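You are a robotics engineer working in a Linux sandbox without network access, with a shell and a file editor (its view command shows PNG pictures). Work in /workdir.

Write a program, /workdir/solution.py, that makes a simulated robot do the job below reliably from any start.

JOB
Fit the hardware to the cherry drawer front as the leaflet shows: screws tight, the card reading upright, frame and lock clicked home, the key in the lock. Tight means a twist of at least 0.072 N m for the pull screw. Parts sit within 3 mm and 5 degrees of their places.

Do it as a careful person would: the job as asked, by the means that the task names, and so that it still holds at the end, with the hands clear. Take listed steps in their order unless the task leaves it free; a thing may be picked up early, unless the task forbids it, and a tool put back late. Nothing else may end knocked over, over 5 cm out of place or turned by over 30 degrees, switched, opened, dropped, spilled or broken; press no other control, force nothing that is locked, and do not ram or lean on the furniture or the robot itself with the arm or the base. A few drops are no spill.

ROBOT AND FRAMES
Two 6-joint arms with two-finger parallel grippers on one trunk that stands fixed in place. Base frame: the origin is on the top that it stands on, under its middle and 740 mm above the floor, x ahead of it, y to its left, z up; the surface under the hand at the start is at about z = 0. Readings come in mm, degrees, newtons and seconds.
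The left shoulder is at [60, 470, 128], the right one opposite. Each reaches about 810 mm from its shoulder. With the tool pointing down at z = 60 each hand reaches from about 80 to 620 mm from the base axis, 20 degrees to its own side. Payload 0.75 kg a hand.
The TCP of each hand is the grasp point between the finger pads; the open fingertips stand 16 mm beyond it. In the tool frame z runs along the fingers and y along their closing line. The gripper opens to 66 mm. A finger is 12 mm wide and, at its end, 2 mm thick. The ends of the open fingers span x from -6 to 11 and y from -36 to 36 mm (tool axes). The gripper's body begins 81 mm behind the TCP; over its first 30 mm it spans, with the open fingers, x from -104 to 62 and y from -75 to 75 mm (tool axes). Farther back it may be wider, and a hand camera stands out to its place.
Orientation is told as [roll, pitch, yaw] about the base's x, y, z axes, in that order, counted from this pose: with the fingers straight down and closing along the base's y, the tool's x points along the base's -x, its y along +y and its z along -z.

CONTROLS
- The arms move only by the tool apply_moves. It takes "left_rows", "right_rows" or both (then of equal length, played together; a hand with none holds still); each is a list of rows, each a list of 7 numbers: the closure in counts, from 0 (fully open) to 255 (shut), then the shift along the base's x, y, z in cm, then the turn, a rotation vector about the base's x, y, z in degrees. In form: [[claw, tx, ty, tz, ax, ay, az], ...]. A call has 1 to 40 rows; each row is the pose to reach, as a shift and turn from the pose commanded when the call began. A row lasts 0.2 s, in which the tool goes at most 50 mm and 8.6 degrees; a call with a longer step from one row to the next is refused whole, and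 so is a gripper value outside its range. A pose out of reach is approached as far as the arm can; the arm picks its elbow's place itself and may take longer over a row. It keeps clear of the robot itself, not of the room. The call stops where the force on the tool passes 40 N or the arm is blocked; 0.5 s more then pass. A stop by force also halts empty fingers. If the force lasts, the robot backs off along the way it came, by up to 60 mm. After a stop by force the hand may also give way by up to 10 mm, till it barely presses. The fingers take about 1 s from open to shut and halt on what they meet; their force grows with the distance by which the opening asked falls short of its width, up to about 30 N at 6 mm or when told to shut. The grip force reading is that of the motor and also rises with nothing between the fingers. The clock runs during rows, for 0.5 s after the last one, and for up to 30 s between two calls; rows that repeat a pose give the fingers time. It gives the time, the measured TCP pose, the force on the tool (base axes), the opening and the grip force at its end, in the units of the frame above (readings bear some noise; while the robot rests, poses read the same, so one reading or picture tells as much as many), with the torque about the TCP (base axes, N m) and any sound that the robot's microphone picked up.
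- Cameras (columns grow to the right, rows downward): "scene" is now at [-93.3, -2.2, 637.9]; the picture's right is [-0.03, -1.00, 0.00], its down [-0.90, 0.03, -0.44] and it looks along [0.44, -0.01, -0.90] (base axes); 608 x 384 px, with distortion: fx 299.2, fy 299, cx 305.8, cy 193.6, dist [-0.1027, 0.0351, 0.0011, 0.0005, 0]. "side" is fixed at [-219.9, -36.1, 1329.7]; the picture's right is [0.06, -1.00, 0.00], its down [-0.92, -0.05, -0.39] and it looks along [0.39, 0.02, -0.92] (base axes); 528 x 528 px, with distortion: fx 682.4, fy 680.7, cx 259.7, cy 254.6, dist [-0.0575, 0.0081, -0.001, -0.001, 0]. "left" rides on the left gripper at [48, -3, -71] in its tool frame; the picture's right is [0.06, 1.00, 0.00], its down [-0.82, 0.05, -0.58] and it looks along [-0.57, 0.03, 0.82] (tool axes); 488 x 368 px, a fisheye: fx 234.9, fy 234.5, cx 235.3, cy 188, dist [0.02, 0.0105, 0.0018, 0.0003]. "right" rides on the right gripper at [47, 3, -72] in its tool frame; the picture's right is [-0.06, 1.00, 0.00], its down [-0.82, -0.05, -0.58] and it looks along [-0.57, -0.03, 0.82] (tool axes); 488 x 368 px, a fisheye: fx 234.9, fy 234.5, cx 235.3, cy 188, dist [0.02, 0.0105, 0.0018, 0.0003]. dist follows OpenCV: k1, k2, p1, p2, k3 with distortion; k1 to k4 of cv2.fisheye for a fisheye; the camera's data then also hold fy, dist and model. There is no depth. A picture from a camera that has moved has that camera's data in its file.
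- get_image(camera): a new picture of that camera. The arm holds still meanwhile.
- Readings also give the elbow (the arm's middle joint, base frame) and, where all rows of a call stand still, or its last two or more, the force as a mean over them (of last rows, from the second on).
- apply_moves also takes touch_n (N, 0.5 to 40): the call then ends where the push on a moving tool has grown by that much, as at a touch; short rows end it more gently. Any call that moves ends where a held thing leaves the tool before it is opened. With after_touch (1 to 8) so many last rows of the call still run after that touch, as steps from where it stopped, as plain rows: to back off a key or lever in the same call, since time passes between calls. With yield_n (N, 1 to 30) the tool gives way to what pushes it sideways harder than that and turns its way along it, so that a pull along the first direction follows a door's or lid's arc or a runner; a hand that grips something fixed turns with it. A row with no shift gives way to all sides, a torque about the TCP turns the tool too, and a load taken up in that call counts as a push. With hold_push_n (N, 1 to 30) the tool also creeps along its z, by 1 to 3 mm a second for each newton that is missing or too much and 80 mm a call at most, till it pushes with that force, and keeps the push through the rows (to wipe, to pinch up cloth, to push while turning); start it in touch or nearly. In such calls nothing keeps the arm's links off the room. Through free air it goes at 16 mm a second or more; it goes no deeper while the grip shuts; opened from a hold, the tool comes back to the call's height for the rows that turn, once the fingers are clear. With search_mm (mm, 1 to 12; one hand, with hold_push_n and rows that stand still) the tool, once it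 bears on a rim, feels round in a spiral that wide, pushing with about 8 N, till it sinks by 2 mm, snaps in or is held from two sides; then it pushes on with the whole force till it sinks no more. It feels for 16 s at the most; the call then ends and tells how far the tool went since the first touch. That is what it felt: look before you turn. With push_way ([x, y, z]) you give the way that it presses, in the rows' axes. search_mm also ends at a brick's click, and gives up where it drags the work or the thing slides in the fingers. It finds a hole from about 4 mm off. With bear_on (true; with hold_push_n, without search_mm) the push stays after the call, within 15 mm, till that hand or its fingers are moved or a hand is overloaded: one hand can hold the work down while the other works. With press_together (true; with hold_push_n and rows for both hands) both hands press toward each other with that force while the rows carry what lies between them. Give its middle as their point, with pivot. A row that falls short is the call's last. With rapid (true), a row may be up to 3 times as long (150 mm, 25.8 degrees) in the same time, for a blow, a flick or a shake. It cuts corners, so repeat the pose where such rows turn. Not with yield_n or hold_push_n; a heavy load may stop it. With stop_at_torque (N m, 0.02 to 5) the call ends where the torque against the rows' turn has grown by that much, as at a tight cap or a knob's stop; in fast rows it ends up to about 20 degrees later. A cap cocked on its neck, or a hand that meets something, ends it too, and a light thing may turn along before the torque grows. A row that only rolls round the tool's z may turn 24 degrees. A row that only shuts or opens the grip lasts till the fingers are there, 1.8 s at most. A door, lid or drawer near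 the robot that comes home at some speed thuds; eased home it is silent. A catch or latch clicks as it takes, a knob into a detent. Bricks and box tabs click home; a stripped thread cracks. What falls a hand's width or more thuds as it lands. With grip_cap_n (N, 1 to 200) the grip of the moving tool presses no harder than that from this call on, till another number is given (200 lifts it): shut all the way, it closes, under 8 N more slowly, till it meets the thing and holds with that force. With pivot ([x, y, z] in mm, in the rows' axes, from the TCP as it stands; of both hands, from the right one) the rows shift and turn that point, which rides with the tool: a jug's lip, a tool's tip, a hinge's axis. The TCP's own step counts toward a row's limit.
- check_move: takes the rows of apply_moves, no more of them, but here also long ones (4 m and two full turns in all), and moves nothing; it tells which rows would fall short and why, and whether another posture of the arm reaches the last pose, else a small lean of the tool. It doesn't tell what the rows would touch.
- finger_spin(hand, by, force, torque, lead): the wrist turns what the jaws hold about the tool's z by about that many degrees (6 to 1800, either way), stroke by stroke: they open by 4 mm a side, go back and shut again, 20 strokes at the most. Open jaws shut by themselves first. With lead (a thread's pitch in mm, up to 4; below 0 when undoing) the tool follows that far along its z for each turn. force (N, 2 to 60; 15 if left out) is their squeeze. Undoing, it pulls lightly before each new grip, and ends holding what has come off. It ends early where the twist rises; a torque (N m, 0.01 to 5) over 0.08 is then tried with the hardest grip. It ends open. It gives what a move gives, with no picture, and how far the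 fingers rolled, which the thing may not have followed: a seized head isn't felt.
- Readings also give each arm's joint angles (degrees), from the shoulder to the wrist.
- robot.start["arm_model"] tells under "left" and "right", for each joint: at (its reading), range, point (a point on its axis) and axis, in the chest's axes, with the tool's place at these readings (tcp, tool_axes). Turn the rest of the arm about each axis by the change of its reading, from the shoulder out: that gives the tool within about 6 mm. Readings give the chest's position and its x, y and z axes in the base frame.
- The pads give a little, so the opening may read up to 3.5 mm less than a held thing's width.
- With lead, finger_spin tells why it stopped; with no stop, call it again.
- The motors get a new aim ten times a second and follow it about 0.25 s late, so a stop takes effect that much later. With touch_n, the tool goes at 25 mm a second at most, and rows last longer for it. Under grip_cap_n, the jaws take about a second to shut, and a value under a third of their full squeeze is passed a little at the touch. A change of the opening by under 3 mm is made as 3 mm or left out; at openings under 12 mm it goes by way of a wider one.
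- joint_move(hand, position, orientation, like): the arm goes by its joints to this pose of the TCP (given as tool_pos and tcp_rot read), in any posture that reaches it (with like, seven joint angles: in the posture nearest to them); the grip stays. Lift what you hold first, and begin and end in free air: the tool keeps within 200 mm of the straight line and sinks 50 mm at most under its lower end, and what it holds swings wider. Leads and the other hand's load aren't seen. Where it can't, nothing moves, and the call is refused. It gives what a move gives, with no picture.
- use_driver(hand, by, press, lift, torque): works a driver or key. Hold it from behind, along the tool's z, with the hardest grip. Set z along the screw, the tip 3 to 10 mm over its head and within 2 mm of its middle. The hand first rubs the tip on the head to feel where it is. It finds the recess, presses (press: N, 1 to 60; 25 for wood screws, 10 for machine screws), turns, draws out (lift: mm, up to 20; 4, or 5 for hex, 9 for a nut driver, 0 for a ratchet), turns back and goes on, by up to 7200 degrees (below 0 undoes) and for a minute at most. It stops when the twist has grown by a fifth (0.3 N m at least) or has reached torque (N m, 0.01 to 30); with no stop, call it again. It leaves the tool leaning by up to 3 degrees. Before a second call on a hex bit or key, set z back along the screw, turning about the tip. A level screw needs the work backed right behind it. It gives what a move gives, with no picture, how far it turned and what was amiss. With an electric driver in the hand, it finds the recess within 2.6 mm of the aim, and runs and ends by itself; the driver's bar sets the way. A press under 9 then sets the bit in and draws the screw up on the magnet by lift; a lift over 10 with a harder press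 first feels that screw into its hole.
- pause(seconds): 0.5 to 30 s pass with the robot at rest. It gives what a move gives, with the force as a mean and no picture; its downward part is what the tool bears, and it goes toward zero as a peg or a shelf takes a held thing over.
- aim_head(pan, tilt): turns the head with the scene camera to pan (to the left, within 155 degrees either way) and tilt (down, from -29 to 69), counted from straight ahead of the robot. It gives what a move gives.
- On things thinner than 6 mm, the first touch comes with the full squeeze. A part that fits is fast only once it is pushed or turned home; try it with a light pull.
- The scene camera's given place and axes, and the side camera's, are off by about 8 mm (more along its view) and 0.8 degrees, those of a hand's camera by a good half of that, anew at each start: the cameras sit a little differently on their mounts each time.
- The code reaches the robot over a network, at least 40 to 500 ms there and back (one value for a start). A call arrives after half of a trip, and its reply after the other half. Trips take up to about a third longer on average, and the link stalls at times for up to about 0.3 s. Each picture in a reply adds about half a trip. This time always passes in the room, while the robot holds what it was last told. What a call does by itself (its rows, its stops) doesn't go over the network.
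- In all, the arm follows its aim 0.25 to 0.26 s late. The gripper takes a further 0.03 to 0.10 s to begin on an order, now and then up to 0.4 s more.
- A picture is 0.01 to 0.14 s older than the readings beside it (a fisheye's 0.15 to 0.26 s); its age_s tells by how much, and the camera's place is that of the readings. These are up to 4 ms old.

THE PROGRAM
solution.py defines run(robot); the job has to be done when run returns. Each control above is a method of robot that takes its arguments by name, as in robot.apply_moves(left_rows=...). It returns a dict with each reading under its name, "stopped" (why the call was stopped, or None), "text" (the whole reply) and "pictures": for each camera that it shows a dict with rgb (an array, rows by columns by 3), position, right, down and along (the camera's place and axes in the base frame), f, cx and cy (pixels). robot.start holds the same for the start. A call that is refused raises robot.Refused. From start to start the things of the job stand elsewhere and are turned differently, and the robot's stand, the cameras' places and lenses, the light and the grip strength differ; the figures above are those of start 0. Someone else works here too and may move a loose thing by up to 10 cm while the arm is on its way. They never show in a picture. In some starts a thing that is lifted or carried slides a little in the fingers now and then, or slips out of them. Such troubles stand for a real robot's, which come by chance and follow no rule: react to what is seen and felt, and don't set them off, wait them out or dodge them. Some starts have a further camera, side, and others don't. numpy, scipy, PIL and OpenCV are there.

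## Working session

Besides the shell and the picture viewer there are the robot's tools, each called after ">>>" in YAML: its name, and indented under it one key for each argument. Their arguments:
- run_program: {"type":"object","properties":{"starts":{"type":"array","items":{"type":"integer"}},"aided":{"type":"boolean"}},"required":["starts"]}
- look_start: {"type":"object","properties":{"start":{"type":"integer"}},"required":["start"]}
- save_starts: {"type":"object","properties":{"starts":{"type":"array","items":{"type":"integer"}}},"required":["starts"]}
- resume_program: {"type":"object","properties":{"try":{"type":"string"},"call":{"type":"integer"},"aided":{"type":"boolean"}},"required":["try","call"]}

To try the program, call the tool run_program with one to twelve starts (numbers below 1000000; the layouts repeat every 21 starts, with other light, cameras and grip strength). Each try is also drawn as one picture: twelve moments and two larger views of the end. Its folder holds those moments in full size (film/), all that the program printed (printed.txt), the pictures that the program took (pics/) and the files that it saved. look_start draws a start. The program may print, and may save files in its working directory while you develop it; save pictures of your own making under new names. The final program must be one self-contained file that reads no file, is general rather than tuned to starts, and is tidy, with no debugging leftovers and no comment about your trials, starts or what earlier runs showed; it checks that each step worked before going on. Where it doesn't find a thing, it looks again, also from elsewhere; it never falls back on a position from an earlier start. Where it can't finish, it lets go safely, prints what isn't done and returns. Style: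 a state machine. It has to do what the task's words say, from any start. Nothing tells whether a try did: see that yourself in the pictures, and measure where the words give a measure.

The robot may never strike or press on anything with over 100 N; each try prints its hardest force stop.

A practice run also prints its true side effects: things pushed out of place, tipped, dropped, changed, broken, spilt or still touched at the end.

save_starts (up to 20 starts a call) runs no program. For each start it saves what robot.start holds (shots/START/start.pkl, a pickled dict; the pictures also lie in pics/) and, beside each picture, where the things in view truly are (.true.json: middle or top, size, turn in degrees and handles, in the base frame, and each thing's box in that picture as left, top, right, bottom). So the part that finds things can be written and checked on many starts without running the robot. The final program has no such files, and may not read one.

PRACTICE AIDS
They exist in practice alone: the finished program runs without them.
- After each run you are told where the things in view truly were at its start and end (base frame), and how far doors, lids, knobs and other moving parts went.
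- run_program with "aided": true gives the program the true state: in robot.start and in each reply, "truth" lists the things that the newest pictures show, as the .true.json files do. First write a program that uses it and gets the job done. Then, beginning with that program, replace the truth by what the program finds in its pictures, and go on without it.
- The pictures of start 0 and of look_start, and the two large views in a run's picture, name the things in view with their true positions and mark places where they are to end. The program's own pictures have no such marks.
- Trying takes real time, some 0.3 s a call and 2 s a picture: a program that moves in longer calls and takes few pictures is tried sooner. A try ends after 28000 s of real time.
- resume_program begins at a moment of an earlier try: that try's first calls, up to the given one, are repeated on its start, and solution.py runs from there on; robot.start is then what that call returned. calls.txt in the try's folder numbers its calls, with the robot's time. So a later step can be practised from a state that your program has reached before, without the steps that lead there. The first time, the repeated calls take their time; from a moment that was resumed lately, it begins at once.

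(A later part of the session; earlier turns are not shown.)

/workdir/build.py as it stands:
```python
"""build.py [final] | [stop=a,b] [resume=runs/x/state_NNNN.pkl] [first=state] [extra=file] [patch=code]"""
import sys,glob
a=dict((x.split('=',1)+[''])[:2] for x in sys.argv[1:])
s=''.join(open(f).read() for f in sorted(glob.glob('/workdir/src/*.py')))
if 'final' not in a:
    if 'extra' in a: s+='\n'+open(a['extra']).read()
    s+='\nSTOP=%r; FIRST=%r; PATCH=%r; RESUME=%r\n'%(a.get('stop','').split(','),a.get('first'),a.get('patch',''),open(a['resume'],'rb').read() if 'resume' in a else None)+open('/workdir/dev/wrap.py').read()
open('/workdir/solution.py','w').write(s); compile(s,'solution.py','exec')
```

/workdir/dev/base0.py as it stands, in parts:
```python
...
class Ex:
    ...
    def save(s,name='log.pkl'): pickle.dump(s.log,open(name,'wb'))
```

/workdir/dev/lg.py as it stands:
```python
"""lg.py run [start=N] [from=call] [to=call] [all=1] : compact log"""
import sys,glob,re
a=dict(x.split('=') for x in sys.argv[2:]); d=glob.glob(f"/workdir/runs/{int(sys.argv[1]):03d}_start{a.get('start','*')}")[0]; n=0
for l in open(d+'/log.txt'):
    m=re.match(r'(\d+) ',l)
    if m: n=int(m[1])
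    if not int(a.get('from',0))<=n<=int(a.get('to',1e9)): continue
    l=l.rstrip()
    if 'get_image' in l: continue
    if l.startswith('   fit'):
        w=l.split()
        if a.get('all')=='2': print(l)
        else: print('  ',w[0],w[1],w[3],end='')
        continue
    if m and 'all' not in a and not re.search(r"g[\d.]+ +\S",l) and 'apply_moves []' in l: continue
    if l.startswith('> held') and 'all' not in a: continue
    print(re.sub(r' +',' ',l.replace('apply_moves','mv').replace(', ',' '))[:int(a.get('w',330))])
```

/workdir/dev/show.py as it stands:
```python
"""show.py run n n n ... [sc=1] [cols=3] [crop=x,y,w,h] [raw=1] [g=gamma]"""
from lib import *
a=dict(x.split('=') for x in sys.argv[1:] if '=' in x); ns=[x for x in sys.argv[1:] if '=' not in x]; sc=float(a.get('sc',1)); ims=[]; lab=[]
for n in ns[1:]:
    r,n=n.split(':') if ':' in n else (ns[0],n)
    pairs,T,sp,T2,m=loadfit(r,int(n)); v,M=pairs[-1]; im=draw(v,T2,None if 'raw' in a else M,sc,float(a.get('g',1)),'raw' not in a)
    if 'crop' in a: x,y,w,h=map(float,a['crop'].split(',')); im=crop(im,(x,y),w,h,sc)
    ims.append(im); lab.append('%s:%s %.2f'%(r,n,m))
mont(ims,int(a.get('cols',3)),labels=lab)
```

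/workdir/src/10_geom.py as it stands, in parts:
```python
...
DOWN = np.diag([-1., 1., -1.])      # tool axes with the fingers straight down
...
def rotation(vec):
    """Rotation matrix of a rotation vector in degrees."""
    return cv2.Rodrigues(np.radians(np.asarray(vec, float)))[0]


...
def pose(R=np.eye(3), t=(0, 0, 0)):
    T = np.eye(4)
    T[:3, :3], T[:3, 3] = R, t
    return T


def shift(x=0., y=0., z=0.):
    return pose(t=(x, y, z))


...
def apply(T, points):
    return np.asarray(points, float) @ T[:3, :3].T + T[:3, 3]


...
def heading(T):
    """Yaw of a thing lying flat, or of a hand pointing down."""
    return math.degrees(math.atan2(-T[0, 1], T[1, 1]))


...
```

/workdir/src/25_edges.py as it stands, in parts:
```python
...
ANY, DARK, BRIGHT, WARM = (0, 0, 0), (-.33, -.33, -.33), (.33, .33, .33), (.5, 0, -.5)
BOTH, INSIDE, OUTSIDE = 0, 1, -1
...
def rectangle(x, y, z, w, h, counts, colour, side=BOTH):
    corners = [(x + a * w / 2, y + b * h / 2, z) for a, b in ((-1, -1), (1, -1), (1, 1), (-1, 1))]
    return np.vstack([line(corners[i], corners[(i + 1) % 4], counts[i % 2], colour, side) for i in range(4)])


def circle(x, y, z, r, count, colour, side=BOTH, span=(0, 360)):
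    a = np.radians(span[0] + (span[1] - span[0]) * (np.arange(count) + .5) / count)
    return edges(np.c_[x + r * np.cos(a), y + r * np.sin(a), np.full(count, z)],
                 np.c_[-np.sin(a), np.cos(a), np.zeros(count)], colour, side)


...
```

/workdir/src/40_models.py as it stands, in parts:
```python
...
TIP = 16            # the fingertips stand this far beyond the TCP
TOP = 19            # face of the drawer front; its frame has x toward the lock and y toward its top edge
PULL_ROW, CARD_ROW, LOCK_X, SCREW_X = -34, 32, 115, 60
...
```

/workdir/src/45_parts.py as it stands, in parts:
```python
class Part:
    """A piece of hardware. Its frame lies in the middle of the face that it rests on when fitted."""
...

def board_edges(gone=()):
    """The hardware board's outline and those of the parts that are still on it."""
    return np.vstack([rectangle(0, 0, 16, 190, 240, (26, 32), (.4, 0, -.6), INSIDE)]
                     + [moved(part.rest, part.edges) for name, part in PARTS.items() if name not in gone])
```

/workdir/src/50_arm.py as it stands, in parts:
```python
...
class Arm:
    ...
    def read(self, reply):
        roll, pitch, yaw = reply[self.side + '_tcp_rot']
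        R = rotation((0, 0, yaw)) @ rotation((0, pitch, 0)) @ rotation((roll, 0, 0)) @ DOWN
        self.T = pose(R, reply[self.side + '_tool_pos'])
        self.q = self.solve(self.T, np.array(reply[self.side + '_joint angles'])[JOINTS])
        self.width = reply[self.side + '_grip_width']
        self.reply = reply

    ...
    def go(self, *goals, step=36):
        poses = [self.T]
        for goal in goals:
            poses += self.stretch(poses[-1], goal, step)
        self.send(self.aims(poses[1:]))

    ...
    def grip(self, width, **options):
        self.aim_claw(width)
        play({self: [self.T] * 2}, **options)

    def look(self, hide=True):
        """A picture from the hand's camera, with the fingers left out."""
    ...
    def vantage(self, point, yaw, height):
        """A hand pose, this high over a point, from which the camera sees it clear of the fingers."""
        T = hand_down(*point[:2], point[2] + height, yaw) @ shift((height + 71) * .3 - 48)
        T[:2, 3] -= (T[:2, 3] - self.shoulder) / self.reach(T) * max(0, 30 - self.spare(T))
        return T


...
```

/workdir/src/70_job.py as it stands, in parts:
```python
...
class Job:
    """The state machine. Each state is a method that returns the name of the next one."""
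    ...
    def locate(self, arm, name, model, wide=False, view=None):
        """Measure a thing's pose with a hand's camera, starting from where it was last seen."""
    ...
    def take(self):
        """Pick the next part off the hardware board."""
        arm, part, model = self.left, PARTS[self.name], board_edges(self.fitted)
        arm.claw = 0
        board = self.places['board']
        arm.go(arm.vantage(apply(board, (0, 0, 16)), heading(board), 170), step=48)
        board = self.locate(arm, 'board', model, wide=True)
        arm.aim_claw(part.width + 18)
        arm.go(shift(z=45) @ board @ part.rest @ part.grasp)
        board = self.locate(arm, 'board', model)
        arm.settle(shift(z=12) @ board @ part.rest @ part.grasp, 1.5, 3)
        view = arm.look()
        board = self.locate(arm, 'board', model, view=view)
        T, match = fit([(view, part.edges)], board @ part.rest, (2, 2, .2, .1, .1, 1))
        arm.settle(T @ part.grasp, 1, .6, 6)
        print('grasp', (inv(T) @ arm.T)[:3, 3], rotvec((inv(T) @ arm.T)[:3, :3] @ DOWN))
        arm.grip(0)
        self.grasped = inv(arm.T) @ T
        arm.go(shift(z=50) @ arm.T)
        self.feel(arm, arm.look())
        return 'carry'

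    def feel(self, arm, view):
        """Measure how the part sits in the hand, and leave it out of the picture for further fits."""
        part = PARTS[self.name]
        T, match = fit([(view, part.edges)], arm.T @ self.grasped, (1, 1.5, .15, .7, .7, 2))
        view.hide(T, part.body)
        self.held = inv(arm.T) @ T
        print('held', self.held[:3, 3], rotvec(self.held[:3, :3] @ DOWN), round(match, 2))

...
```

```bash
cd /workdir; python3 dev/lg.py 30 all=1 w=230 | grep -v "^> held" | sed 's/^ *fit[0-9]* feel [0-9.]*//' | cut -c1-260
```

```text
69 117.1 pause [('seconds' 0.5)]
70 118.2 pause [('seconds' 0.5)]
=== take after call 70 t=118.2
71 122.8 mv [] l [413.1 310.0 195.4] [-3.3 -0.1 -86.2] F[10.0 -4.6 4.7] w66.0 g0.1
   fit1 locate 1.0073 125.6 mv [] l [329.6 287.1 86.9] [1.2 1.4 -86.0] F[4.8 -3.2 -1.4] w47.9 g0.1
   fit2 locate 0.9375 128.1 mv [] l [328.4 284.3 57.3] [1.2 0.2 -86.0] F[-1.4 -0.3 0.6] w47.9 g0.1
76 129.5 mv [] l [329.5 286.0 53.7] [1.7 -0.2 -86.1] F[1.4 -2.4 5.5] w47.9 g0.1
77 130.9 mv [] l [326.8 288.7 47.9] [0.3 1.2 -86.0] F[0.8 0.5 0.8] w47.9 g0.0
78 132.2 mv [] l [327.7 284.8 50.3] [0.4 0.6 -86.6] F[1.4 -0.5 -2.6] w47.9 g0.1
79 133.6 mv [] l [328.6 286.8 52.6] [0.0 0.9 -86.5] F[4.9 -4.5 -7.0] w47.9 g0.1
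   fit3 locate 0.97   fit4 take 0.9881 135.4 mv [] l [331.5 283.8 48.7] [1.8 0.1 -86.3] F[6.4 -5.6 0.8] w47.9 g0.0
82 137.0 mv [] l [326.9 285.8 43.0] [0.9 0.4 -86.2] F[-0.8 -0.4 -0.8] w47.9 g0.1
83 138.1 mv [] l [329.2 285.6 42.4] [1.4 0.0 -86.2] F[-1.7 -0.7 5.8] w47.9 g0.0
84 139.3 mv [] l [328.5 286.5 40.9] [1.3 0.0 -86.2] F[-3.2 2.1 3.2] w47.9 g0.1
85 140.5 mv [] l [328.0 286.5 41.0] [1.1 0.2 -86.3] F[-1.8 2.2 3.3] w47.9 g0.1
> grasp [-0.65 -0.28 17.01] [ 0.24 -0.43 0.08]
86 141.9 mv [] l [328.3 286.2 40.9] [1.4 0.2 -86.2] F[-0.4 1.0 4.5] w28.7 g29.8
87 143.7 mv [] l [326.3 286.8 84.1] [0.4 0.7 -86.3] F[-0.9 0.6 -5.4] w28.7 g30.2
> held [-1.87 -0.1 16.87] [0.54 0.13 0.18] 0.76
=== carry after call 88 t=143.7
89 148.4 mv [] l [372.2 25.7 122.7] [3.6 -0.7 -2.6] F[0.6 0.4 -1.1] w28.6 g30.1
> held [-0.36 0.28 16.92] [0.55 0.35 0.18] 0.27
   fit7 locate 0.94> off [-2.54 3.37 86.74] [ 2.48 0.42 -0.23]
91 150.4 mv [] l [372.5 26.0 59.6] [1.4 -0.7 -2.4] F[4.0 -6.5 -1.7] w28.6 g30.2
> held [-1.44 0.09 16.92] [0.57 0.51 0.18] 0.5
   fit9 locate 0.98> off [-1.38 2.56 24.19] [0.5 0.45 0.21]
=== seat after call 92 t=150.4
93 152.2 mv [] l [374.4 23.3 52.6] [0.7 -1.4 -2.5] F[0.4 0.1 -1.6] w28.6 g30.1
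> held [-1.42 0.09 16.93] [0.44 0.59 0.18] 0.7
   fit11 locate 1.00> off [ 1.25 -0.04 17.1 ] [-0.04 -0.15 0.11]
95 154.0 mv [] l [372.9 24.0 38.6] [0.7 -1.2 -2.5] F[-5.6 8.0 -2.0] w28.6 g29.9
96 155.2 mv [] l [373.7 23.0 40.2] [0.4 -1.4 -2.5] F[5.5 -8.7 1.4] w28.6 g29.9
> held [-1.49 0.1 16.95] [0.47 0.83 0.18] 0.96
   fit13 locate 1.00> off [ 0.66 -0.49 4.44] [-0.41 0.11 0.16]
98 156.5 mv [] l [372.9 24.0 38.2] [0.6 -1.2 -2.5] F[5.9 -8.0 0.0] w28.6 g30.5
99 157.7 mv [] l [373.3 23.2 40.2] [0.5 -1.3 -2.5] F[0.2 -0.1 -0.7] w28.6 g29.9
> held [-1.52 0.11 16.96] [0.41 0.93 0.18] 0.89
   fit15 locate 1.00> off [ 0.5 -0.12 4.47] [-0.28 0.33 0.16]
101 159.0 mv [] l [372.7 23.9 38.0] [0.6 -1.2 -2.5] F[1.8 -1.5 -0.9] w28.6 g29.7
102 160.2 mv [] l [373.3 23.1 40.1] [0.5 -1.3 -2.5] F[-4.5 7.5 -3.4] w28.6 g30.2
> held [-1.5 0.09 16.95] [0.43 0.85 0.18] 0.91
   fit17 locate 1.00> off [ 0.13 -0.47 4.79] [-0.2 0.28 0.1 ]
104 161.5 mv [] l [373.2 23.2 40.0] [0.5 -1.3 -2.5] F[9.3 -11.7 1.3] w28.6 g30.2
105 162.7 mv [] l [372.0 24.0 38.8] [0.7 -1.1 -2.5] F[-5.7 8.5 -3.5] w28.6 g29.9
> held [-1.51 0.05 16.96] [0.38 0.94 0.18] 0.96
   fit19 locate 1.00> off [-0.94 0.54 2.91] [-0.03 0.53 0.16]
107 164.0 mv [] l [372.7 22.9 40.5] [0.4 -1.4 -2.5] F[-4.9 7.8 -2.5] w28.6 g30.0
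108 165.2 mv [] l [372.4 23.5 38.4] [0.6 -1.3 -2.5] F[-1.9 1.5 -1.7] w28.6 g29.8
> held [-1.48 0.09 16.94] [0.44 0.81 0.18] 0.96
   fit21 locate 1.00> off [-0.7 -0.05 2.81] [-0.18 0.28 0.13]
110 166.5 mv [] l [373.1 22.8 40.0] [0.4 -1.3 -2.5] F[-8.7 12.5 -3.6] w28.6 g29.6
111 167.7 mv [] l [372.9 23.1 40.0] [0.5 -1.3 -2.5] F[1.6 -3.9 -0.9] w28.6 g29.6
> held [-1.49 0.1 16.95] [0.43 0.85 0.18] 0.89
   fit23 locate 1.00> off [-0.3 -0.3 4.44] [-0.24 0.3 0.15]
113 169.2 mv [] l [372.3 24.1 36.6] [0.3 -1.4 -2.6] F[10.0 -15.4 7.3] w28.6 g29.7
> held [-1.51 -0.1 16.97] [0.41 1.11 0.18] 0.98
   fit25 locate 1.00> off [-0.69 0.19 0.8 ] [-0.42 0.38 0.14]
115 170.5 mv [] l [372.7 24.2 36.4] [0.3 -1.5 -2.6] F[0.3 -1.0 2.1] w38.4 g0.3
116 172.1 mv [] l [372.8 23.5 53.1] [0.6 -1.2 -2.5] F[11.5 -16.3 1.2] w38.4 g0.0
   fit26 locate 0.98   fit27 inspect 1.00> lies [-0.23 0.29 -0.37] [ 0.12 -0.16 0. ]
=== next after call 117 t=172.1
118 174.2 mv [] l [374.5 21.3 113.1] [0.7 -1.3 -2.6] F[-2.9 4.7 -4.0] w38.4 g0.0
=== take after call 118 t=174.2
119 178.8 mv [] l [413.3 315.1 196.4] [-2.9 -0.4 -86.1] F[10.1 -6.2 5.4] w66.0 g0.0
   fit28 locate 1.00121 181.8 mv [] l [324.2 345.8 86.1] [1.1 0.9 -85.8] F[6.3 -2.4 -1.7] w42.0 g0.0
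   fit29 locate 0.93123 184.1 mv [] l [325.4 345.4 53.3] [1.0 0.6 -86.4] F[-8.1 4.1 -2.1] w42.0 g0.0
124 185.3 mv [] l [327.7 345.5 52.8] [1.4 0.3 -86.3] F[-2.0 0.7 4.6] w42.0 g0.0
125 186.5 mv [] l [326.7 347.9 51.1] [1.3 0.4 -86.3] F[-0.1 0.5 4.8] w42.0 g0.1
   fit30 locate 0.97   fit31 take 0.98127 188.2 mv [] l [324.4 344.7 35.8] [0.4 0.6 -86.5] F[2.5 -2.7 2.0] w42.0 g0.1
128 189.6 mv [] l [325.1 346.3 37.8] [-0.1 0.9 -86.4] F[-1.1 0.9 -6.8] w42.0 g0.1
129 190.8 mv [] l [325.7 346.1 38.9] [-0.1 0.9 -86.4] F[-0.8 -0.7 -6.9] w42.0 g0.1
> grasp [-0.12 0.06 15.06] [-0.86 0.22 -0.01]
130 192.2 mv [] l [326.2 346.3 39.2] [0.0 1.0 -86.5] F[-0.5 1.0 0.1] w22.4 g30.1
131 193.9 mv [] l [326.8 345.9 88.0] [0.0 1.0 -86.4] F[0.5 -1.0 -4.3] w22.4 g29.3
> held [ 0.07 -0.03 15.36] [-0.75 -0.33 -0.5 ] 0.47
=== carry after call 132 t=193.9
133 198.7 mv [] l [377.4 21.0 122.4] [2.0 -0.2 -3.3] F[-13.0 21.0 -7.3] w22.4 g29.8
> held [ 0.18 0.02 15.36] [-0.75 -0.34 -0.16] 0.31
   fit34 locate 1.00> off [ 2.27 -1.39 83.86] [ 2.05 0.2 -0.63]
135 200.7 mv [] l [373.9 24.5 61.6] [0.4 0.1 -2.8] F[6.3 -9.3 -0.1] w22.4 g30.1
> held [-2.25 0.06 15.31] [-0.77 -0.46 -0.12] 0.61
   fit36 locate 1.00> off [ 0.89 0.85 23.92] [0.75 0.27 0.09]
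=== seat after call 136 t=200.7
137 202.2 mv [] l [373.1 24.2 67.2] [-0.5 -0.2 -2.7] F[10.3 -16.6 1.3] w22.4 g30.3
> held [ 0.13 0.03 15.36] [-0.75 -0.29 -0.2 ] 0.47
   fit38 locate 0.98> off [-2.28 0.16 29.38] [-0.05 0.08 0.25]
139 203.9 mv [] l [375.1 25.0 59.4] [-0.9 -0.6 -2.7] F[-6.1 8.2 -4.0] w22.4 g30.2
140 205.1 mv [] l [376.6 22.9 62.1] [-1.3 -0.9 -2.7] F[-1.3 1.6 0.4] w22.4 g30.0
> held [ 0.13 0.04 15.36] [-0.74 -0.3 -0.08] 0.41
   fit40 locate 1.00> off [ 1.97 -1.03 24.17] [-0.92 -0.59 0.17]
142 206.6 mv [] l [374.5 25.4 57.4] [0.1 0.0 -2.9] F[-1.1 3.7 -2.0] w22.4 g30.0
143 208.0 mv [] l [374.0 23.6 59.7] [-0.1 -0.1 -2.9] F[0.7 0.6 0.5] w22.4 g29.8
> held [-2.34 0.06 15.3 ] [-0.73 -0.51 -0.22] 0.68
   fit42 locate 1.00> off [ 1.16 -0.31 21.94] [0.36 0.04 0.09]
145 209.3 mv [] l [373.1 22.9 59.6] [-0.1 -0.1 -2.9] F[7.3 -9.9 0.9] w22.4 g30.0
146 210.5 mv [] l [372.1 24.6 59.9] [0.4 0.3 -2.9] F[5.6 -8.6 -0.2] w22.4 g30.0
> held [-2.28 0.05 15.31] [-0.74 -0.48 -0.17] 0.61
   fit44 locate 0.98> off [-0.92 0.76 21.9 ] [0.72 0.45 0.02]
148 211.8 mv [] l [372.3 24.0 59.8] [0.2 0.1 -2.9] F[0.5 -0.8 -0.8] w22.4 g30.3
> held [-2.31 0.05 15.3 ] [-0.74 -0.49 -0.16] 0.65
   fit46 locate 0.96> off [-0.36 0.05 22.01] [0.54 0.25 0.05]
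150 213.1 mv [] l [372.3 23.9 59.9] [0.1 0.1 -2.9] F[8.8 -12.0 1.7] w22.4 g29.9
151 214.3 mv [] l [372.4 24.0 60.0] [0.1 0.1 -2.9] F[0.1 -0.4 -2.5] w22.4 g29.9
> held [-2.26 0.03 15.31] [-0.72 -0.49 -0.2 ] 0.65
   fit48 locate 0.98> off [-0.31 0.05 22.22] [0.53 0.26 0.07]
153 215.9 mv [] l [372.6 24.8 55.8] [0.1 0.0 -2.8] F[2.0 -2.7 0.0] w22.4 g29.8
> held [ 0.13 0.04 15.36] [-0.74 -0.32 -0.19] 0.47
   fit50 locate 0.98> off [-2.6 0.89 17.7 ] [0.42 0.32 0.11]
155 217.4 mv [] l [373.2 23.7 49.8] [-0.5 -0.2 -2.9] F[-4.2 5.2 1.1] w22.4 g29.8
> held [ 0.08 0.07 15.36] [-0.74 -0.33 -0.18] 0.44
   fit52 locate 1.00> off [-1.88 -0.13 12.23] [-0.08 0.09 0.06]
157 218.7 mv [] l [373.4 23.8 47.3] [-0.7 -0.3 -3.0] F[-10.0 11.0 2.4] w22.4 g30.2
> held [ 0.03 0.07 15.36] [-0.72 -0.33 -0.08] 0.44
   fit54 locate 1.00> off [-1.71 -0.39 9.63] [-0.22 0.01 -0.06]
159 220.2 mv [] l [373.9 23.1 41.0] [-0.9 -0.4 -3.1] F[-13.2 14.1 3.9] w22.4 g30.1
> held [-2.18 0.05 15.33] [-0.75 -0.19 -0.21] 0.71
   fit56 locate 1.00> off [ 0.71 -0.32 3.15] [-0.39 0.07 0.18]
161 221.5 mv [] l [373.9 23.1 40.9] [-0.9 -0.3 -3.1] F[-4.0 3.4 6.7] w22.4 g30.1
> held [-2.19 0.08 15.32] [-0.78 -0.18 -0.18] 0.65
   fit58 locate 1.00> off [ 0.82 -0.26 3. ] [-0.38 0.1 0.17]
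163 223.0 mv [] l [373.1 23.2 39.4] [-1.0 -0.4 -3.1] F[-6.4 5.1 7.9] w22.4 g29.8 ['heard: snap']
> held [-2.24 0.04 15.32] [-0.74 -0.31 -0.07] 0.65
   fit60 locate 1.00> off [ 0.21 -0.19 1.69] [-0.55 -0.08 0.07]
165 224.3 mv [] l [373.5 22.6 38.8] [-1.2 -0.4 -3.2] F[-5.9 5.7 5.4] w32.3 g0.2
166 225.9 mv [] l [375.1 26.0 51.0] [0.1 0.1 -2.9] F[-8.5 13.4 -3.9] w32.5 g0.1
   fit61 locate 1.00   fit62 inspect 0.55> lies [ 0.55 -0.23 0.87] [ 0.13 -0.21 0.06]
=== press after call 167 t=225.9
   fit63 locate 1.00   fit64 inspect 0.60> lies [ 0.52 -0.23 0.72] [ 0.11 0.02 -0.41]
169 227.6 mv [] l [376.7 23.4 49.3] [-0.6 -0.5 -2.9] F[3.0 -5.5 4.2] w8.8 g0.0
170 228.8 mv [] l [375.5 23.8 47.4] [-0.5 -0.4 -2.9] F[-4.6 6.3 1.6] w8.8 g0.0
   fit65 locate 1.00   fit66 inspect 0.43> lies [-5.53 -0.16 -0.94] [-0.02 0.04 -0.07]
172 230.1 mv [] l [375.5 23.3 45.7] [-0.6 -0.5 -2.9] F[-1.5 0.6 4.7] w8.8 g0.1
173 231.6 mv [] l [375.5 23.1 44.8] [0.3 -0.4 -2.9] F[1.3 0.0 4.7] w9.2 g0.5
174 232.8 mv [] l [373.7 22.1 45.1] [0.5 -0.3 -3.0] F[-2.1 2.6 1.2] w8.8 g0.1
175 234.0 mv [] l [374.0 22.4 44.9] [0.5 -0.3 -2.9] F[0.1 -2.2 2.5] w8.8 g0.3
176 235.2 mv [] l [374.5 23.3 44.9] [0.6 -0.2 -2.9] F[-3.7 4.5 1.7] w8.8 g0.1
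177 237.0 mv [] l [374.5 23.3 44.7] [0.5 -0.3 -2.9] F[9.9 -13.0 13.1] w8.8 g0.1
178 238.8 mv [] l [374.5 23.2 44.7] [0.5 -0.3 -2.9] F[0.8 -1.3 13.4] w8.8 g0.1
179 240.6 mv [] l [374.5 23.2 44.7] [0.4 -0.4 -3.0] F[2.7 -6.0 19.7] w8.8 g0.3
180 242.3 mv [] l [374.4 23.2 44.7] [-0.1 -0.8 -3.0] F[4.4 -6.4 20.9] w9.2 g0.7
181 244.1 mv [] l [374.3 22.9 44.7] [-0.3 -0.9 -3.0] F[1.6 -2.9 24.5] w9.9 g2.6
182 245.9 mv [] l [374.4 22.8 44.5] [-0.3 -1.0 -3.0] F[-2.3 2.3 28.0] w10.2 g4.2
183 247.7 mv [] l [373.9 24.9 58.3] [1.1 0.0 -3.0] F[-9.7 13.2 -4.0] w8.8 g0.0
   fit67 locate 0.98   fit68 inspect 0.35> lies [-5.87 -0.02 0.01] [-0.02 0. 0.39]
=== next after call 184 t=247.7
185 249.6 mv [] l [375.3 23.0 118.6] [1.2 0.0 -3.3] F[-10.7 13.9 -5.9] w8.8 g0.1
=== take after call 185 t=249.6
186 254.2 mv [] l [413.9 314.7 191.5] [-3.0 -0.5 -86.2] F[7.5 -3.5 2.1] w66.0 g0.1
   fit69 locate 1.00188 256.8 mv [] l [450.4 294.6 79.6] [1.0 0.9 -86.0] F[7.0 -2.5 1.7] w66.0 g0.0
   fit70 locate 0.92190 259.2 mv [] l [446.5 289.5 45.4] [0.9 0.5 -86.4] F[-9.7 4.8 -2.4] w66.0 g0.1
191 260.4 mv [] l [448.7 288.8 45.4] [1.1 0.4 -86.5] F[-2.0 -0.2 1.9] w66.0 g0.0
   fit71 locate 0.90   fit72 take 0.91193 262.1 mv [] l [448.3 288.8 32.3] [0.8 0.9 -86.0] F[-4.0 4.1 1.2] w66.0 g0.1
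194 263.3 mv [] l [447.1 288.6 33.2] [0.3 1.2 -86.0] F[-1.6 0.7 -3.2] w66.0 g0.0
> grasp [ 0.23 -0.54 14.55] [-0.53 0.45 0.31]
195 265.2 mv [] l [447.0 288.1 33.4] [0.3 1.0 -85.9] F[4.3 -1.8 0.7] w46.9 g30.4
196 266.9 mv [] l [448.1 287.6 80.9] [0.2 1.1 -85.9] F[8.5 -3.8 -2.4] w46.9 g30.0
> held [-1.24 0.08 14.82] [-0.51 -0.33 0.35] 0.88
=== carry after call 197 t=266.9
198 271.7 mv [] l [261.7 27.4 124.8] [2.9 -0.7 -2.9] F[-1.3 2.7 -3.4] w46.9 g30.1
> held [-0.42 0. 14.74] [-0.3 -1.28 0.39] 0.95
   fit75 locate 1.00> off [ 1.58 -5.56 89.75] [ 2.93 -1.15 -0.31]
200 273.9 mv [] l [257.6 35.5 62.5] [0.3 0.6 -2.6] F[2.3 -5.2 2.2] w0.0 g23.0 stopped in row 6 (left hand): the held thing left the tool; the commanded pose is now the measured one ['stopped in row 6 (left hand): the held thing le
```

View /workdir/runs/030_start0/film.png

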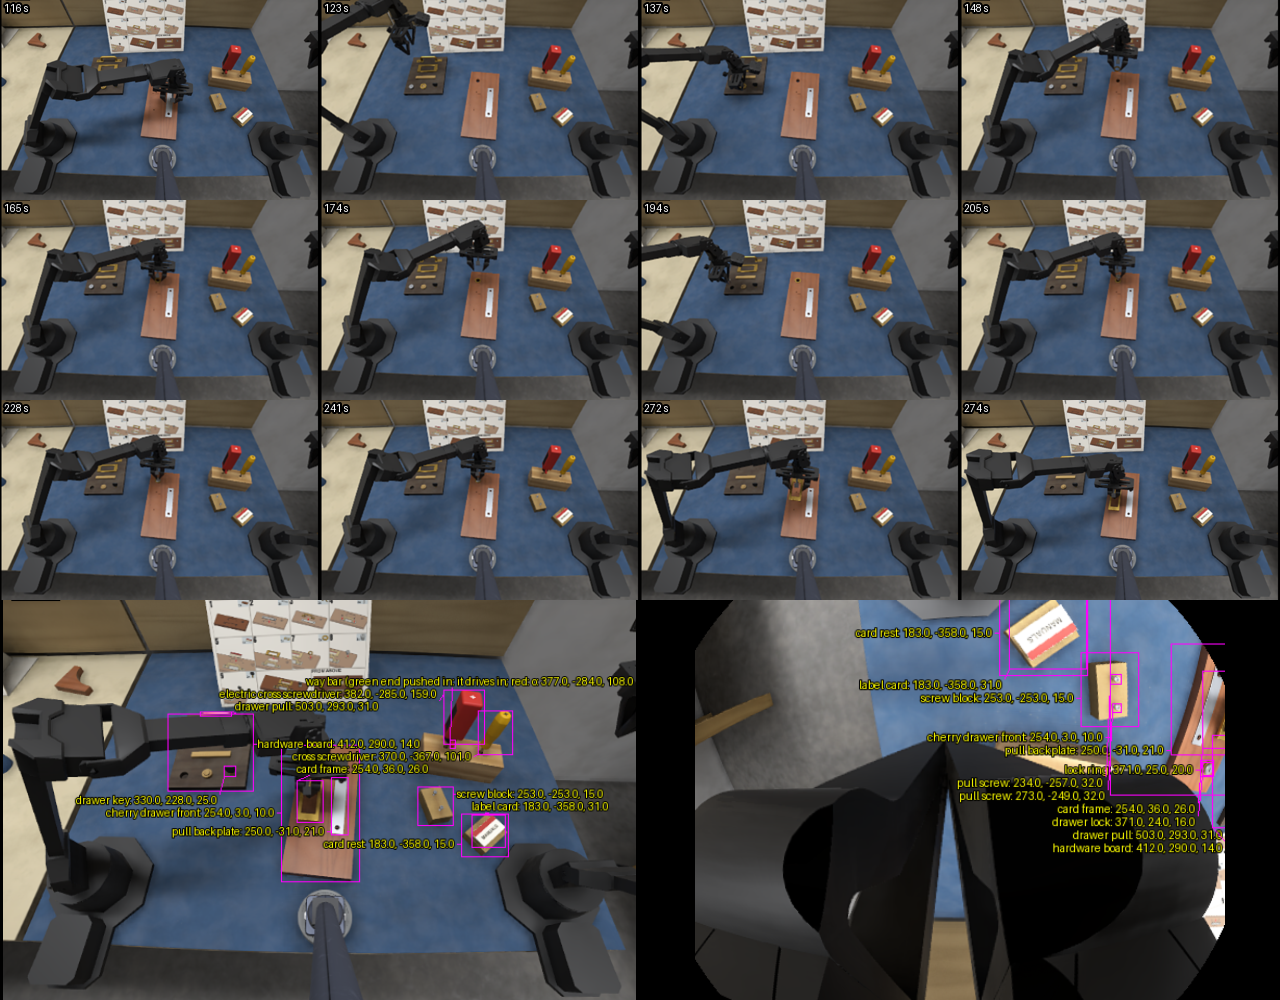

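```bash
cd /workdir; python3 dev/show.py 30 31 32 33 47 59 66 73 74 sc=2.2 cols=4 crop=240,165,170,170; cp /tmp/m.png /tmp/m1.png; python3 dev/show.py 30 31 32 33 47 59 66 73 74 sc=2.2 cols=4 crop=240,165,170,170 raw=1; python3 -c "
from PIL import Image
a=Image.open('/tmp/m1.png');b=Image.open('/tmp/m.png');c=Image.new('RGB',(a.width,a.height+b.height));c.paste(b,(0,0));c.paste(a,(0,b.height));c.save('/tmp/m.png')"
```

```text
(no output)
```

View /tmp/m.png

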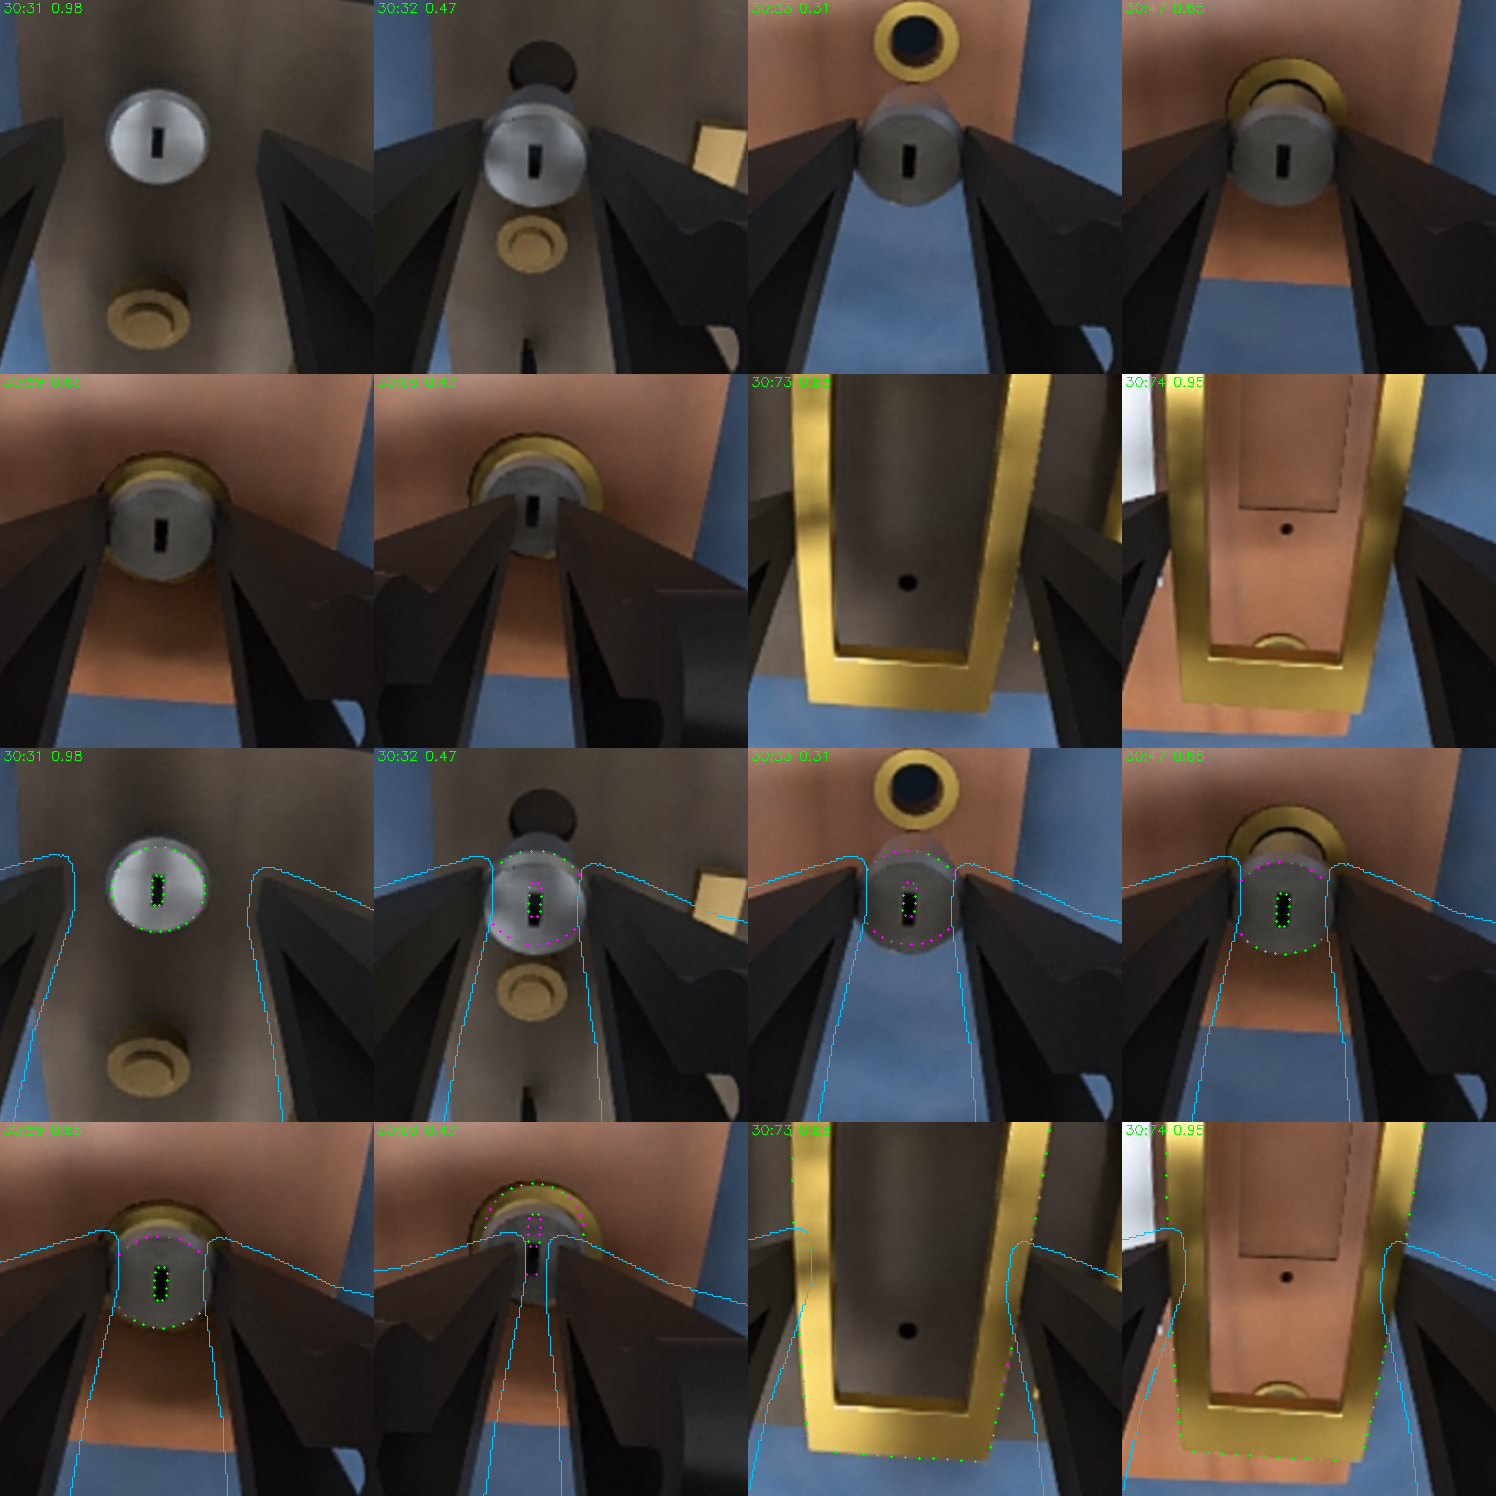

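```bash
cd /workdir
python3 - <<'E'
p='/workdir/src/45_parts.py'; s=open(p).read()
i=s.index("    'lock'"); j=s.index("}\n\n\ndef board")
s=s[:i]+"""    'lock': Part((-60, -85, 22), (LOCK_X, CARD_ROW, TOP + 2.6), 18, 24, (0, -2), ((-12, 12), (-12, 12), (-18, 6)),
                 [circle(0, 0, 4.6, 12, 20, ANY, INSIDE), rectangle(0, 0, 6, 7.5, 2.5, (6, 3), DARK)]),
"""+s[j:]
open(p,'w').write(s)
p='/workdir/src/70_job.py'; s=open(p).read()
s=s.replace("""        arm.grip(0)
        self.grasped = inv(arm.T) @ T
""","""        self.grasped = inv(arm.T) @ T
        self.feel(arm, arm.look())
        arm.grip(0)
        self.grasped = inv(arm.T) @ T
        self.feel(arm, arm.look())
""")
open(p,'w').write(s)
E
cat > /tmp/x.py <<'E'
def _peek(self):
    arm=self.left; b=self.places['board']; arm.claw=0
    for yaw,h,dy in ((90,60,0),(90,30,-25),(0,40,0)):
        arm.go(arm.vantage(apply(b,(60,-85,30)),heading(b)+yaw,120),step=48)
        arm.go(b@shift(60,-85+dy,30+h+TIP)@pose(rotation((0,0,yaw))@DOWN))
        self.locate(arm,'board',board_edges(self.fitted),wide=True)
    self.name='frame'; arm.go(shift(z=60)@arm.T)
    return 'take'
Job.peek=_peek
Job.next=lambda s:'done'
E
python3 build.py resume=runs/030_start0/state_0185.pkl first=peek extra=/tmp/x.py; head -c 600 runs/030_start0/calls.txt; grep -c . runs/030_start0/calls.txt;  sed -n 183,187p runs/030_start0/calls.txt | cut -c1-100
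```

```text
1 5.0 s apply_moves
2 9.2 s apply_moves
3 10.2 s apply_moves
4 10.3 s get_image
5 11.7 s apply_moves
6 11.8 s get_image
7 13.0 s apply_moves
8 13.1 s get_image
9 14.5 s apply_moves
10 14.6 s get_image
11 15.9 s aim_head
12 16.1 s get_image
13 23.0 s apply_moves
14 23.1 s get_image
15 25.5 s apply_moves
16 27.4 s apply_moves
17 36.1 s apply_moves
18 37.9 s apply_moves
19 38.0 s get_image
20 40.6 s apply_moves
21 42.6 s apply_moves
22 51.6 s apply_moves
23 53.8 s apply_moves
24 62.5 s apply_moves
25 64.9 s apply_moves
26 66.0 s pause
27 67.1 s pause
28 71.9 s apply_moves
29 72.0 s get_image
30 7200
183 247.7 s apply_moves
184 247.8 s get_image
185 249.6 s apply_moves
186 254.2 s apply_moves
187 254.3 s get_image
```

>>> resume_program:
  try: "030_start0"
  call: 185

```text
start 0: the program ran to its end; ended at 328 s after 65 calls; force stops 0; side effects: none; picture: runs/031_start0/film.png
truly, at the start (base frame, mm): cherry drawer front middle [232.0, -15.0, 10.0], turned -83.0 degrees; pull backplate middle [387.0, 289.0, 26.0], turned -88.0 degrees; drawer pull middle [503.0, 293.0, 31.0], turned -88.0 degrees; label card middle [183.0, -358.0, 31.0], turned -52.0 degrees; lock ring middle [328.0, 288.0, 26.0], turned -88.0 degrees; drawer key middle [331.0, 228.0, 25.0], turned -88.0 degrees; pull screw middle [234.0, -257.0, 32.0], turned -78.0 degrees; pull screw middle [273.0, -249.0, 32.0], turned -78.0 degrees; card frame middle [448.0, 291.0, 16.0], turned -88.0 degrees; drawer lock middle [326.0, 348.0, 16.0], turned -88.0 degrees; hardware board middle [413.0, 290.0, 14.0], turned -88.0 degrees; electric cross screwdriver middle [382.0, -285.0, 159.0], turned -99.0 degrees; way bar (green end pushed in: it drives in;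 red: o middle [377.0, -284.0, 108.0], slid to 5.0 (shut -5.0, open 5.0); electric cross screwdriver shaft middle [383.0, -285.0, 55.0], turned to -0.0 degrees (shut 0.0, open 360.0); screw block middle [253.0, -253.0, 15.0], turned -78.0 degrees; cross screwdriver middle [370.0, -367.0, 101.0], turned -99.0 degrees
truly, at the end (base frame, mm): cherry drawer front middle [254.0, 3.0, 10.0], turned -5.0 degrees; pull backplate middle [250.0, -31.0, 21.0], turned -5.0 degrees; drawer pull middle [503.0, 293.0, 31.0], turned -88.0 degrees; label card middle [183.0, -358.0, 31.0], turned -52.0 degrees; lock ring middle [371.0, 25.0, 20.0], turned -5.0 degrees; drawer key middle [330.0, 228.0, 25.0], turned -88.0 degrees; pull screw middle [234.0, -257.0, 32.0], turned -78.0 degrees; pull screw middle [273.0, -249.0, 32.0], turned -78.0 degrees; card frame middle [257.0, 35.0, 19.0], turned -5.0 degrees; drawer lock middle [371.0, 24.0, 16.0], turned -6.0 degrees; cross screwdriver middle [370.0, -367.0, 101.0], turned -99.0 degrees; electric cross screwdriver middle [382.0, -285.0, 159.0], turned -99.0 degrees; screw block middle [253.0, -253.0, 15.0], turned -78.0 degrees; way bar (green end pushed in: it drives in; red: o middle [377.0, -284.0, 108.0], slid to 5.0 (shut -5.0, open 5.0); hardware board middle [413.0, 290.0, 14.0], turned -88.0 degrees; card rest middle [183.0, -358.0, 15.0], turned -52.0 degrees
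truly, parts that move: way bar (green end pushed in: it drives in; red: o slides from -5 (shut) to 5 (open) mm: 5 at the start, 5 to 5 on the way, 5 at the end; electric cross screwdriver shaft turns from 0 (shut) to 360 (open) degrees: -0 at the start, -0 to -0 on the way, -0 at the end
```

```bash
cd /workdir; python3 dev/lg.py 31 all=1 w=200 | sed 's/^ *fit[0-9]* feel [0-9.]*//' | cut -c1-230;  python3 dev/show.py 31 1 2 3 sc=1.3 raw=1
```

```text
186 250.9 pause [('seconds' 0.5)]
187 252.0 pause [('seconds' 0.5)]
=== peek after call 187 t=252.0
188 254.6 mv [] l [324.4 224.1 157.5] [-0.4 -0.2 3.7] F[1.6 -3.3 -1.8] w66.0 g0.1
189 256.4 mv [] l [332.2 227.4 106.6] [0.4 -1.0 3.7] F[-4.1 4.4 -1.6] w66.0 g0.1
   fit1 locate 0.66191 258.2 mv [] l [324.1 224.8 143.8] [0.2 0.3 3.6] F[0.2 -0.4 -5.1] w66.0 g0.0
192 260.0 mv [] l [307.6 226.0 80.0] [0.3 -1.2 3.5] F[0.5 0.2 1.8] w66.0 g0.1
   fit2 locate 0.71194 265.0 mv [] l [333.2 235.1 145.1] [-1.7 0.4 -86.4] F[-2.0 1.9 -1.4] w66.0 g0.0
195 267.0 mv [] l [332.8 226.4 86.0] [0.9 0.5 -86.7] F[0.8 1.1 1.2] w66.0 g0.1
   fit3 locate 0.59197 269.1 mv [] l [331.6 226.3 142.0] [0.6 0.8 -86.4] F[3.7 -2.1 -2.2] w66.0 g0.0
=== take after call 197 t=269.1
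198 271.3 mv [] l [406.9 312.5 186.1] [0.1 -0.4 -85.5] F[-8.3 3.6 -4.3] w66.0 g0.0
   fit4 locate 1.00200 273.7 mv [] l [450.0 293.4 75.1] [0.5 0.7 -86.0] F[-1.0 -1.2 -1.2] w66.0 g0.2
   fit5 locate 0.93202 275.8 mv [] l [448.0 288.5 45.9] [0.8 0.8 -85.9] F[3.5 -1.1 1.3] w66.0 g0.0
   fit6 locate 0.83   fit7 take 0.89204 277.6 mv [] l [448.2 287.3 33.9] [1.0 0.5 -86.5] F[-4.5 2.7 -1.4] w66.0 g0.1
205 278.8 mv [] l [447.2 288.7 34.3] [0.7 0.7 -86.5] F[-6.1 3.4 -2.8] w66.0 g0.1
206 279.9 mv [] l [447.9 289.4 34.3] [0.8 0.7 -86.5] F[-1.9 1.0 -1.7] w66.0 g0.0
207 281.1 mv [] l [448.2 289.2 33.6] [0.9 0.6 -86.5] F[1.5 -0.6 0.8] w66.0 g0.0
> grasp [-0.33 0.67 14.92] [ 0.08 -0.12 -0.12]
> held [-1.95 -0.35 14.95] [-0.05 -0.05 -0.2 ] 0.91
209 282.6 mv [] l [448.3 289.2 33.7] [0.9 0.6 -86.5] F[-2.3 0.5 0.9] w46.9 g29.4
> held [-1.95 0.05 15.04] [-0.11 -0.07 -0.16] 0.88
211 284.6 mv [] l [447.6 289.1 79.8] [0.4 0.8 -86.5] F[-7.1 4.5 -6.4] w46.9 g29.7
> held [-1.95 0.11 15.05] [ 0.01 0.02 -0.16] 0.9
=== carry after call 212 t=284.6
213 289.3 mv [] l [262.2 27.3 124.8] [3.7 -1.1 -3.3] F[-2.6 7.4 -2.3] w46.9 g29.5
> held [-1.14 0.01 14.96] [ 0.05 -0.8 -0.11] 0.9
   fit12 locate 1.00> off [ 3.2 -6.12 89.57] [ 3.76 -0.98 -0.34]
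215 291.3 mv [] l [257.3 33.6 61.4] [0.0 0.0 -2.9] F[4.0 -11.0 -0.5] w46.9 g29.9
> held [-2.07 -0.03 15.13] [ 0.09 -0.13 -0.01] 0.93
   fit14 locate 1.00> off [-1.24 -0.7 25.94] [-0.33 0.66 0.3 ]
=== seat after call 216 t=291.3
217 292.8 mv [] l [259.0 35.6 58.4] [0.3 -0.5 -3.0] F[-2.6 3.4 -3.0] w46.9 g29.7
> held [-2.09 0.02 15.12] [ 0.02 -0.05 -0.1 ] 0.91
   fit16 locate 1.00> off [ 0.09 1.77 22.92] [0.04 0.11 0.28]
219 294.6 mv [] l [260.2 33.9 48.6] [0.2 -0.7 -3.3] F[-0.3 0.7 -0.5] w46.9 g29.6
220 295.7 mv [] l [259.4 33.6 48.7] [0.1 -0.7 -3.4] F[2.7 -4.7 -0.5] w46.9 g29.7
> held [-2.1 0. 15.13] [ 0.01 -0.01 -0.06] 0.85
   fit18 locate 1.00> off [ 0.21 -0.42 13.23] [-0.08 -0.13 -0.17]
222 297.0 mv [] l [259.0 34.4 46.7] [0.3 -0.7 -3.4] F[0.1 0.5 -0.1] w46.9 g29.6
223 298.2 mv [] l [259.1 33.6 48.1] [0.2 -0.7 -3.4] F[0.1 2.3 -1.9] w46.9 g30.0
> held [-2.09 0. 15.13] [ 0. -0.04 -0.07] 0.88
   fit20 locate 1.00> off [ 0.15 -0.16 12.79] [-0.07 -0.1 -0.15]
225 299.8 mv [] l [259.1 33.7 44.2] [-0.3 -0.9 -3.4] F[1.7 -3.9 3.4] w46.9 g30.1
> held [-2.09 -0.01 15.14] [-0.08 0.07 -0.07] 0.9
   fit22 locate 1.00> off [ 0.42 -0.38 8.65] [-0.44 -0.21 -0.15]
227 301.3 mv [] l [258.6 34.1 38.9] [-0.7 -1.2 -3.4] F[1.9 -2.5 5.6] w46.9 g29.8
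> held [-1.35 0.02 15.01] [-0.21 -0.31 -0.16] 0.76
   fit24 locate 1.00> off [-1.63 0.04 3.55] [-0.69 -0.96 -0.02]
229 302.8 mv [] l [258.9 34.1 36.9] [-1.0 -1.4 -3.4] F[-2.7 4.7 15.9] w46.9 g30.0 ['heard: snap']
> held [-1.95 0.1 14.82] [-0.39 0.22 -0.1 ] 0.85
   fit26 locate 1.00> off [-0.19 -0.03 1.63] [-0.8 -0.64 -0.09]
231 304.9 mv [] l [258.9 34.0 37.0] [-1.0 -1.4 -3.4] F[-0.8 3.6 -0.4] w55.9 g0.1
232 306.5 mv [] l [258.6 35.1 44.4] [0.1 -0.9 -3.3] F[2.5 -3.0 -1.4] w55.9 g0.0
   fit27 locate 1.00   fit28 inspect 0.93> lies [-0.01 -0.02 2.07] [-0.07 -0.02 0.02]
=== press after call 233 t=306.5
   fit29 locate 1.00   fit30 inspect 0.91> lies [-0.46 -0.02 2.15] [-0.31 -0.14 0.01]
235 308.2 mv [] l [260.1 34.4 46.3] [0.0 -1.0 -3.3] F[-0.4 -0.5 0.3] w38.1 g0.0
236 309.4 mv [] l [262.2 34.1 46.7] [-0.1 -1.0 -3.3] F[-2.6 2.7 2.0] w38.1 g0.0
237 310.6 mv [] l [262.4 33.6 46.7] [-0.3 -1.1 -3.3] F[1.0 -0.9 2.2] w38.1 g0.0
238 311.7 mv [] l [261.5 33.2 46.7] [-0.2 -1.1 -3.3] F[2.7 -5.2 1.4] w38.1 g0.1
   fit31 locate 1.00   fit32 inspect 0.93> lies [ 0.59 -0.04 1.8 ] [-0.05 0.02 -0.02]
240 313.3 mv [] l [260.8 34.4 43.5] [-0.3 -1.1 -3.3] F[3.0 -4.7 3.2] w38.1 g0.0
241 314.4 mv [] l [260.8 34.1 43.3] [-0.4 -1.1 -3.3] F[0.7 -2.5 3.6] w38.1 g0.0
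242 315.6 mv [] l [259.9 33.8 43.1] [-0.3 -1.1 -3.3] F[-0.6 2.9 2.1] w38.1 g0.1
243 317.4 mv [] l [260.3 32.4 42.8] [-0.7 -1.3 -3.3] F[0.8 -1.3 4.6] w38.1 g0.2
244 319.2 mv [] l [260.3 32.2 42.6] [-0.8 -1.3 -3.3] F[3.8 -8.1 13.4] w38.4 g1.4
245 321.0 mv [] l [260.2 32.1 42.6] [-1.0 -1.4 -3.3] F[2.7 -5.7 18.6] w38.9 g2.5
246 322.8 mv [] l [260.2 31.9 42.7] [-1.2 -1.5 -3.2] F[0.6 -2.6 23.2] w39.4 g4.4
247 324.6 mv [] l [260.4 31.7 42.7] [-1.4 -1.6 -3.2] F[0.5 -0.9 26.1] w39.6 g4.5
248 326.4 mv [] l [260.4 31.6 42.8] [-1.7 -1.8 -3.2] F[1.0 -0.1 31.4] w40.0 g5.2
249 328.2 mv [] l [259.5 35.8 54.2] [0.7 -0.6 -3.1] F[-1.8 5.9 -4.9] w38.1 g0.0
   fit33 locate 1.00   fit34 inspect 0.87> lies [ 0.26 -0.04 1.84] [-0.31 -0.08 0.01]
=== next after call 250 t=328.2
real 114 s
```

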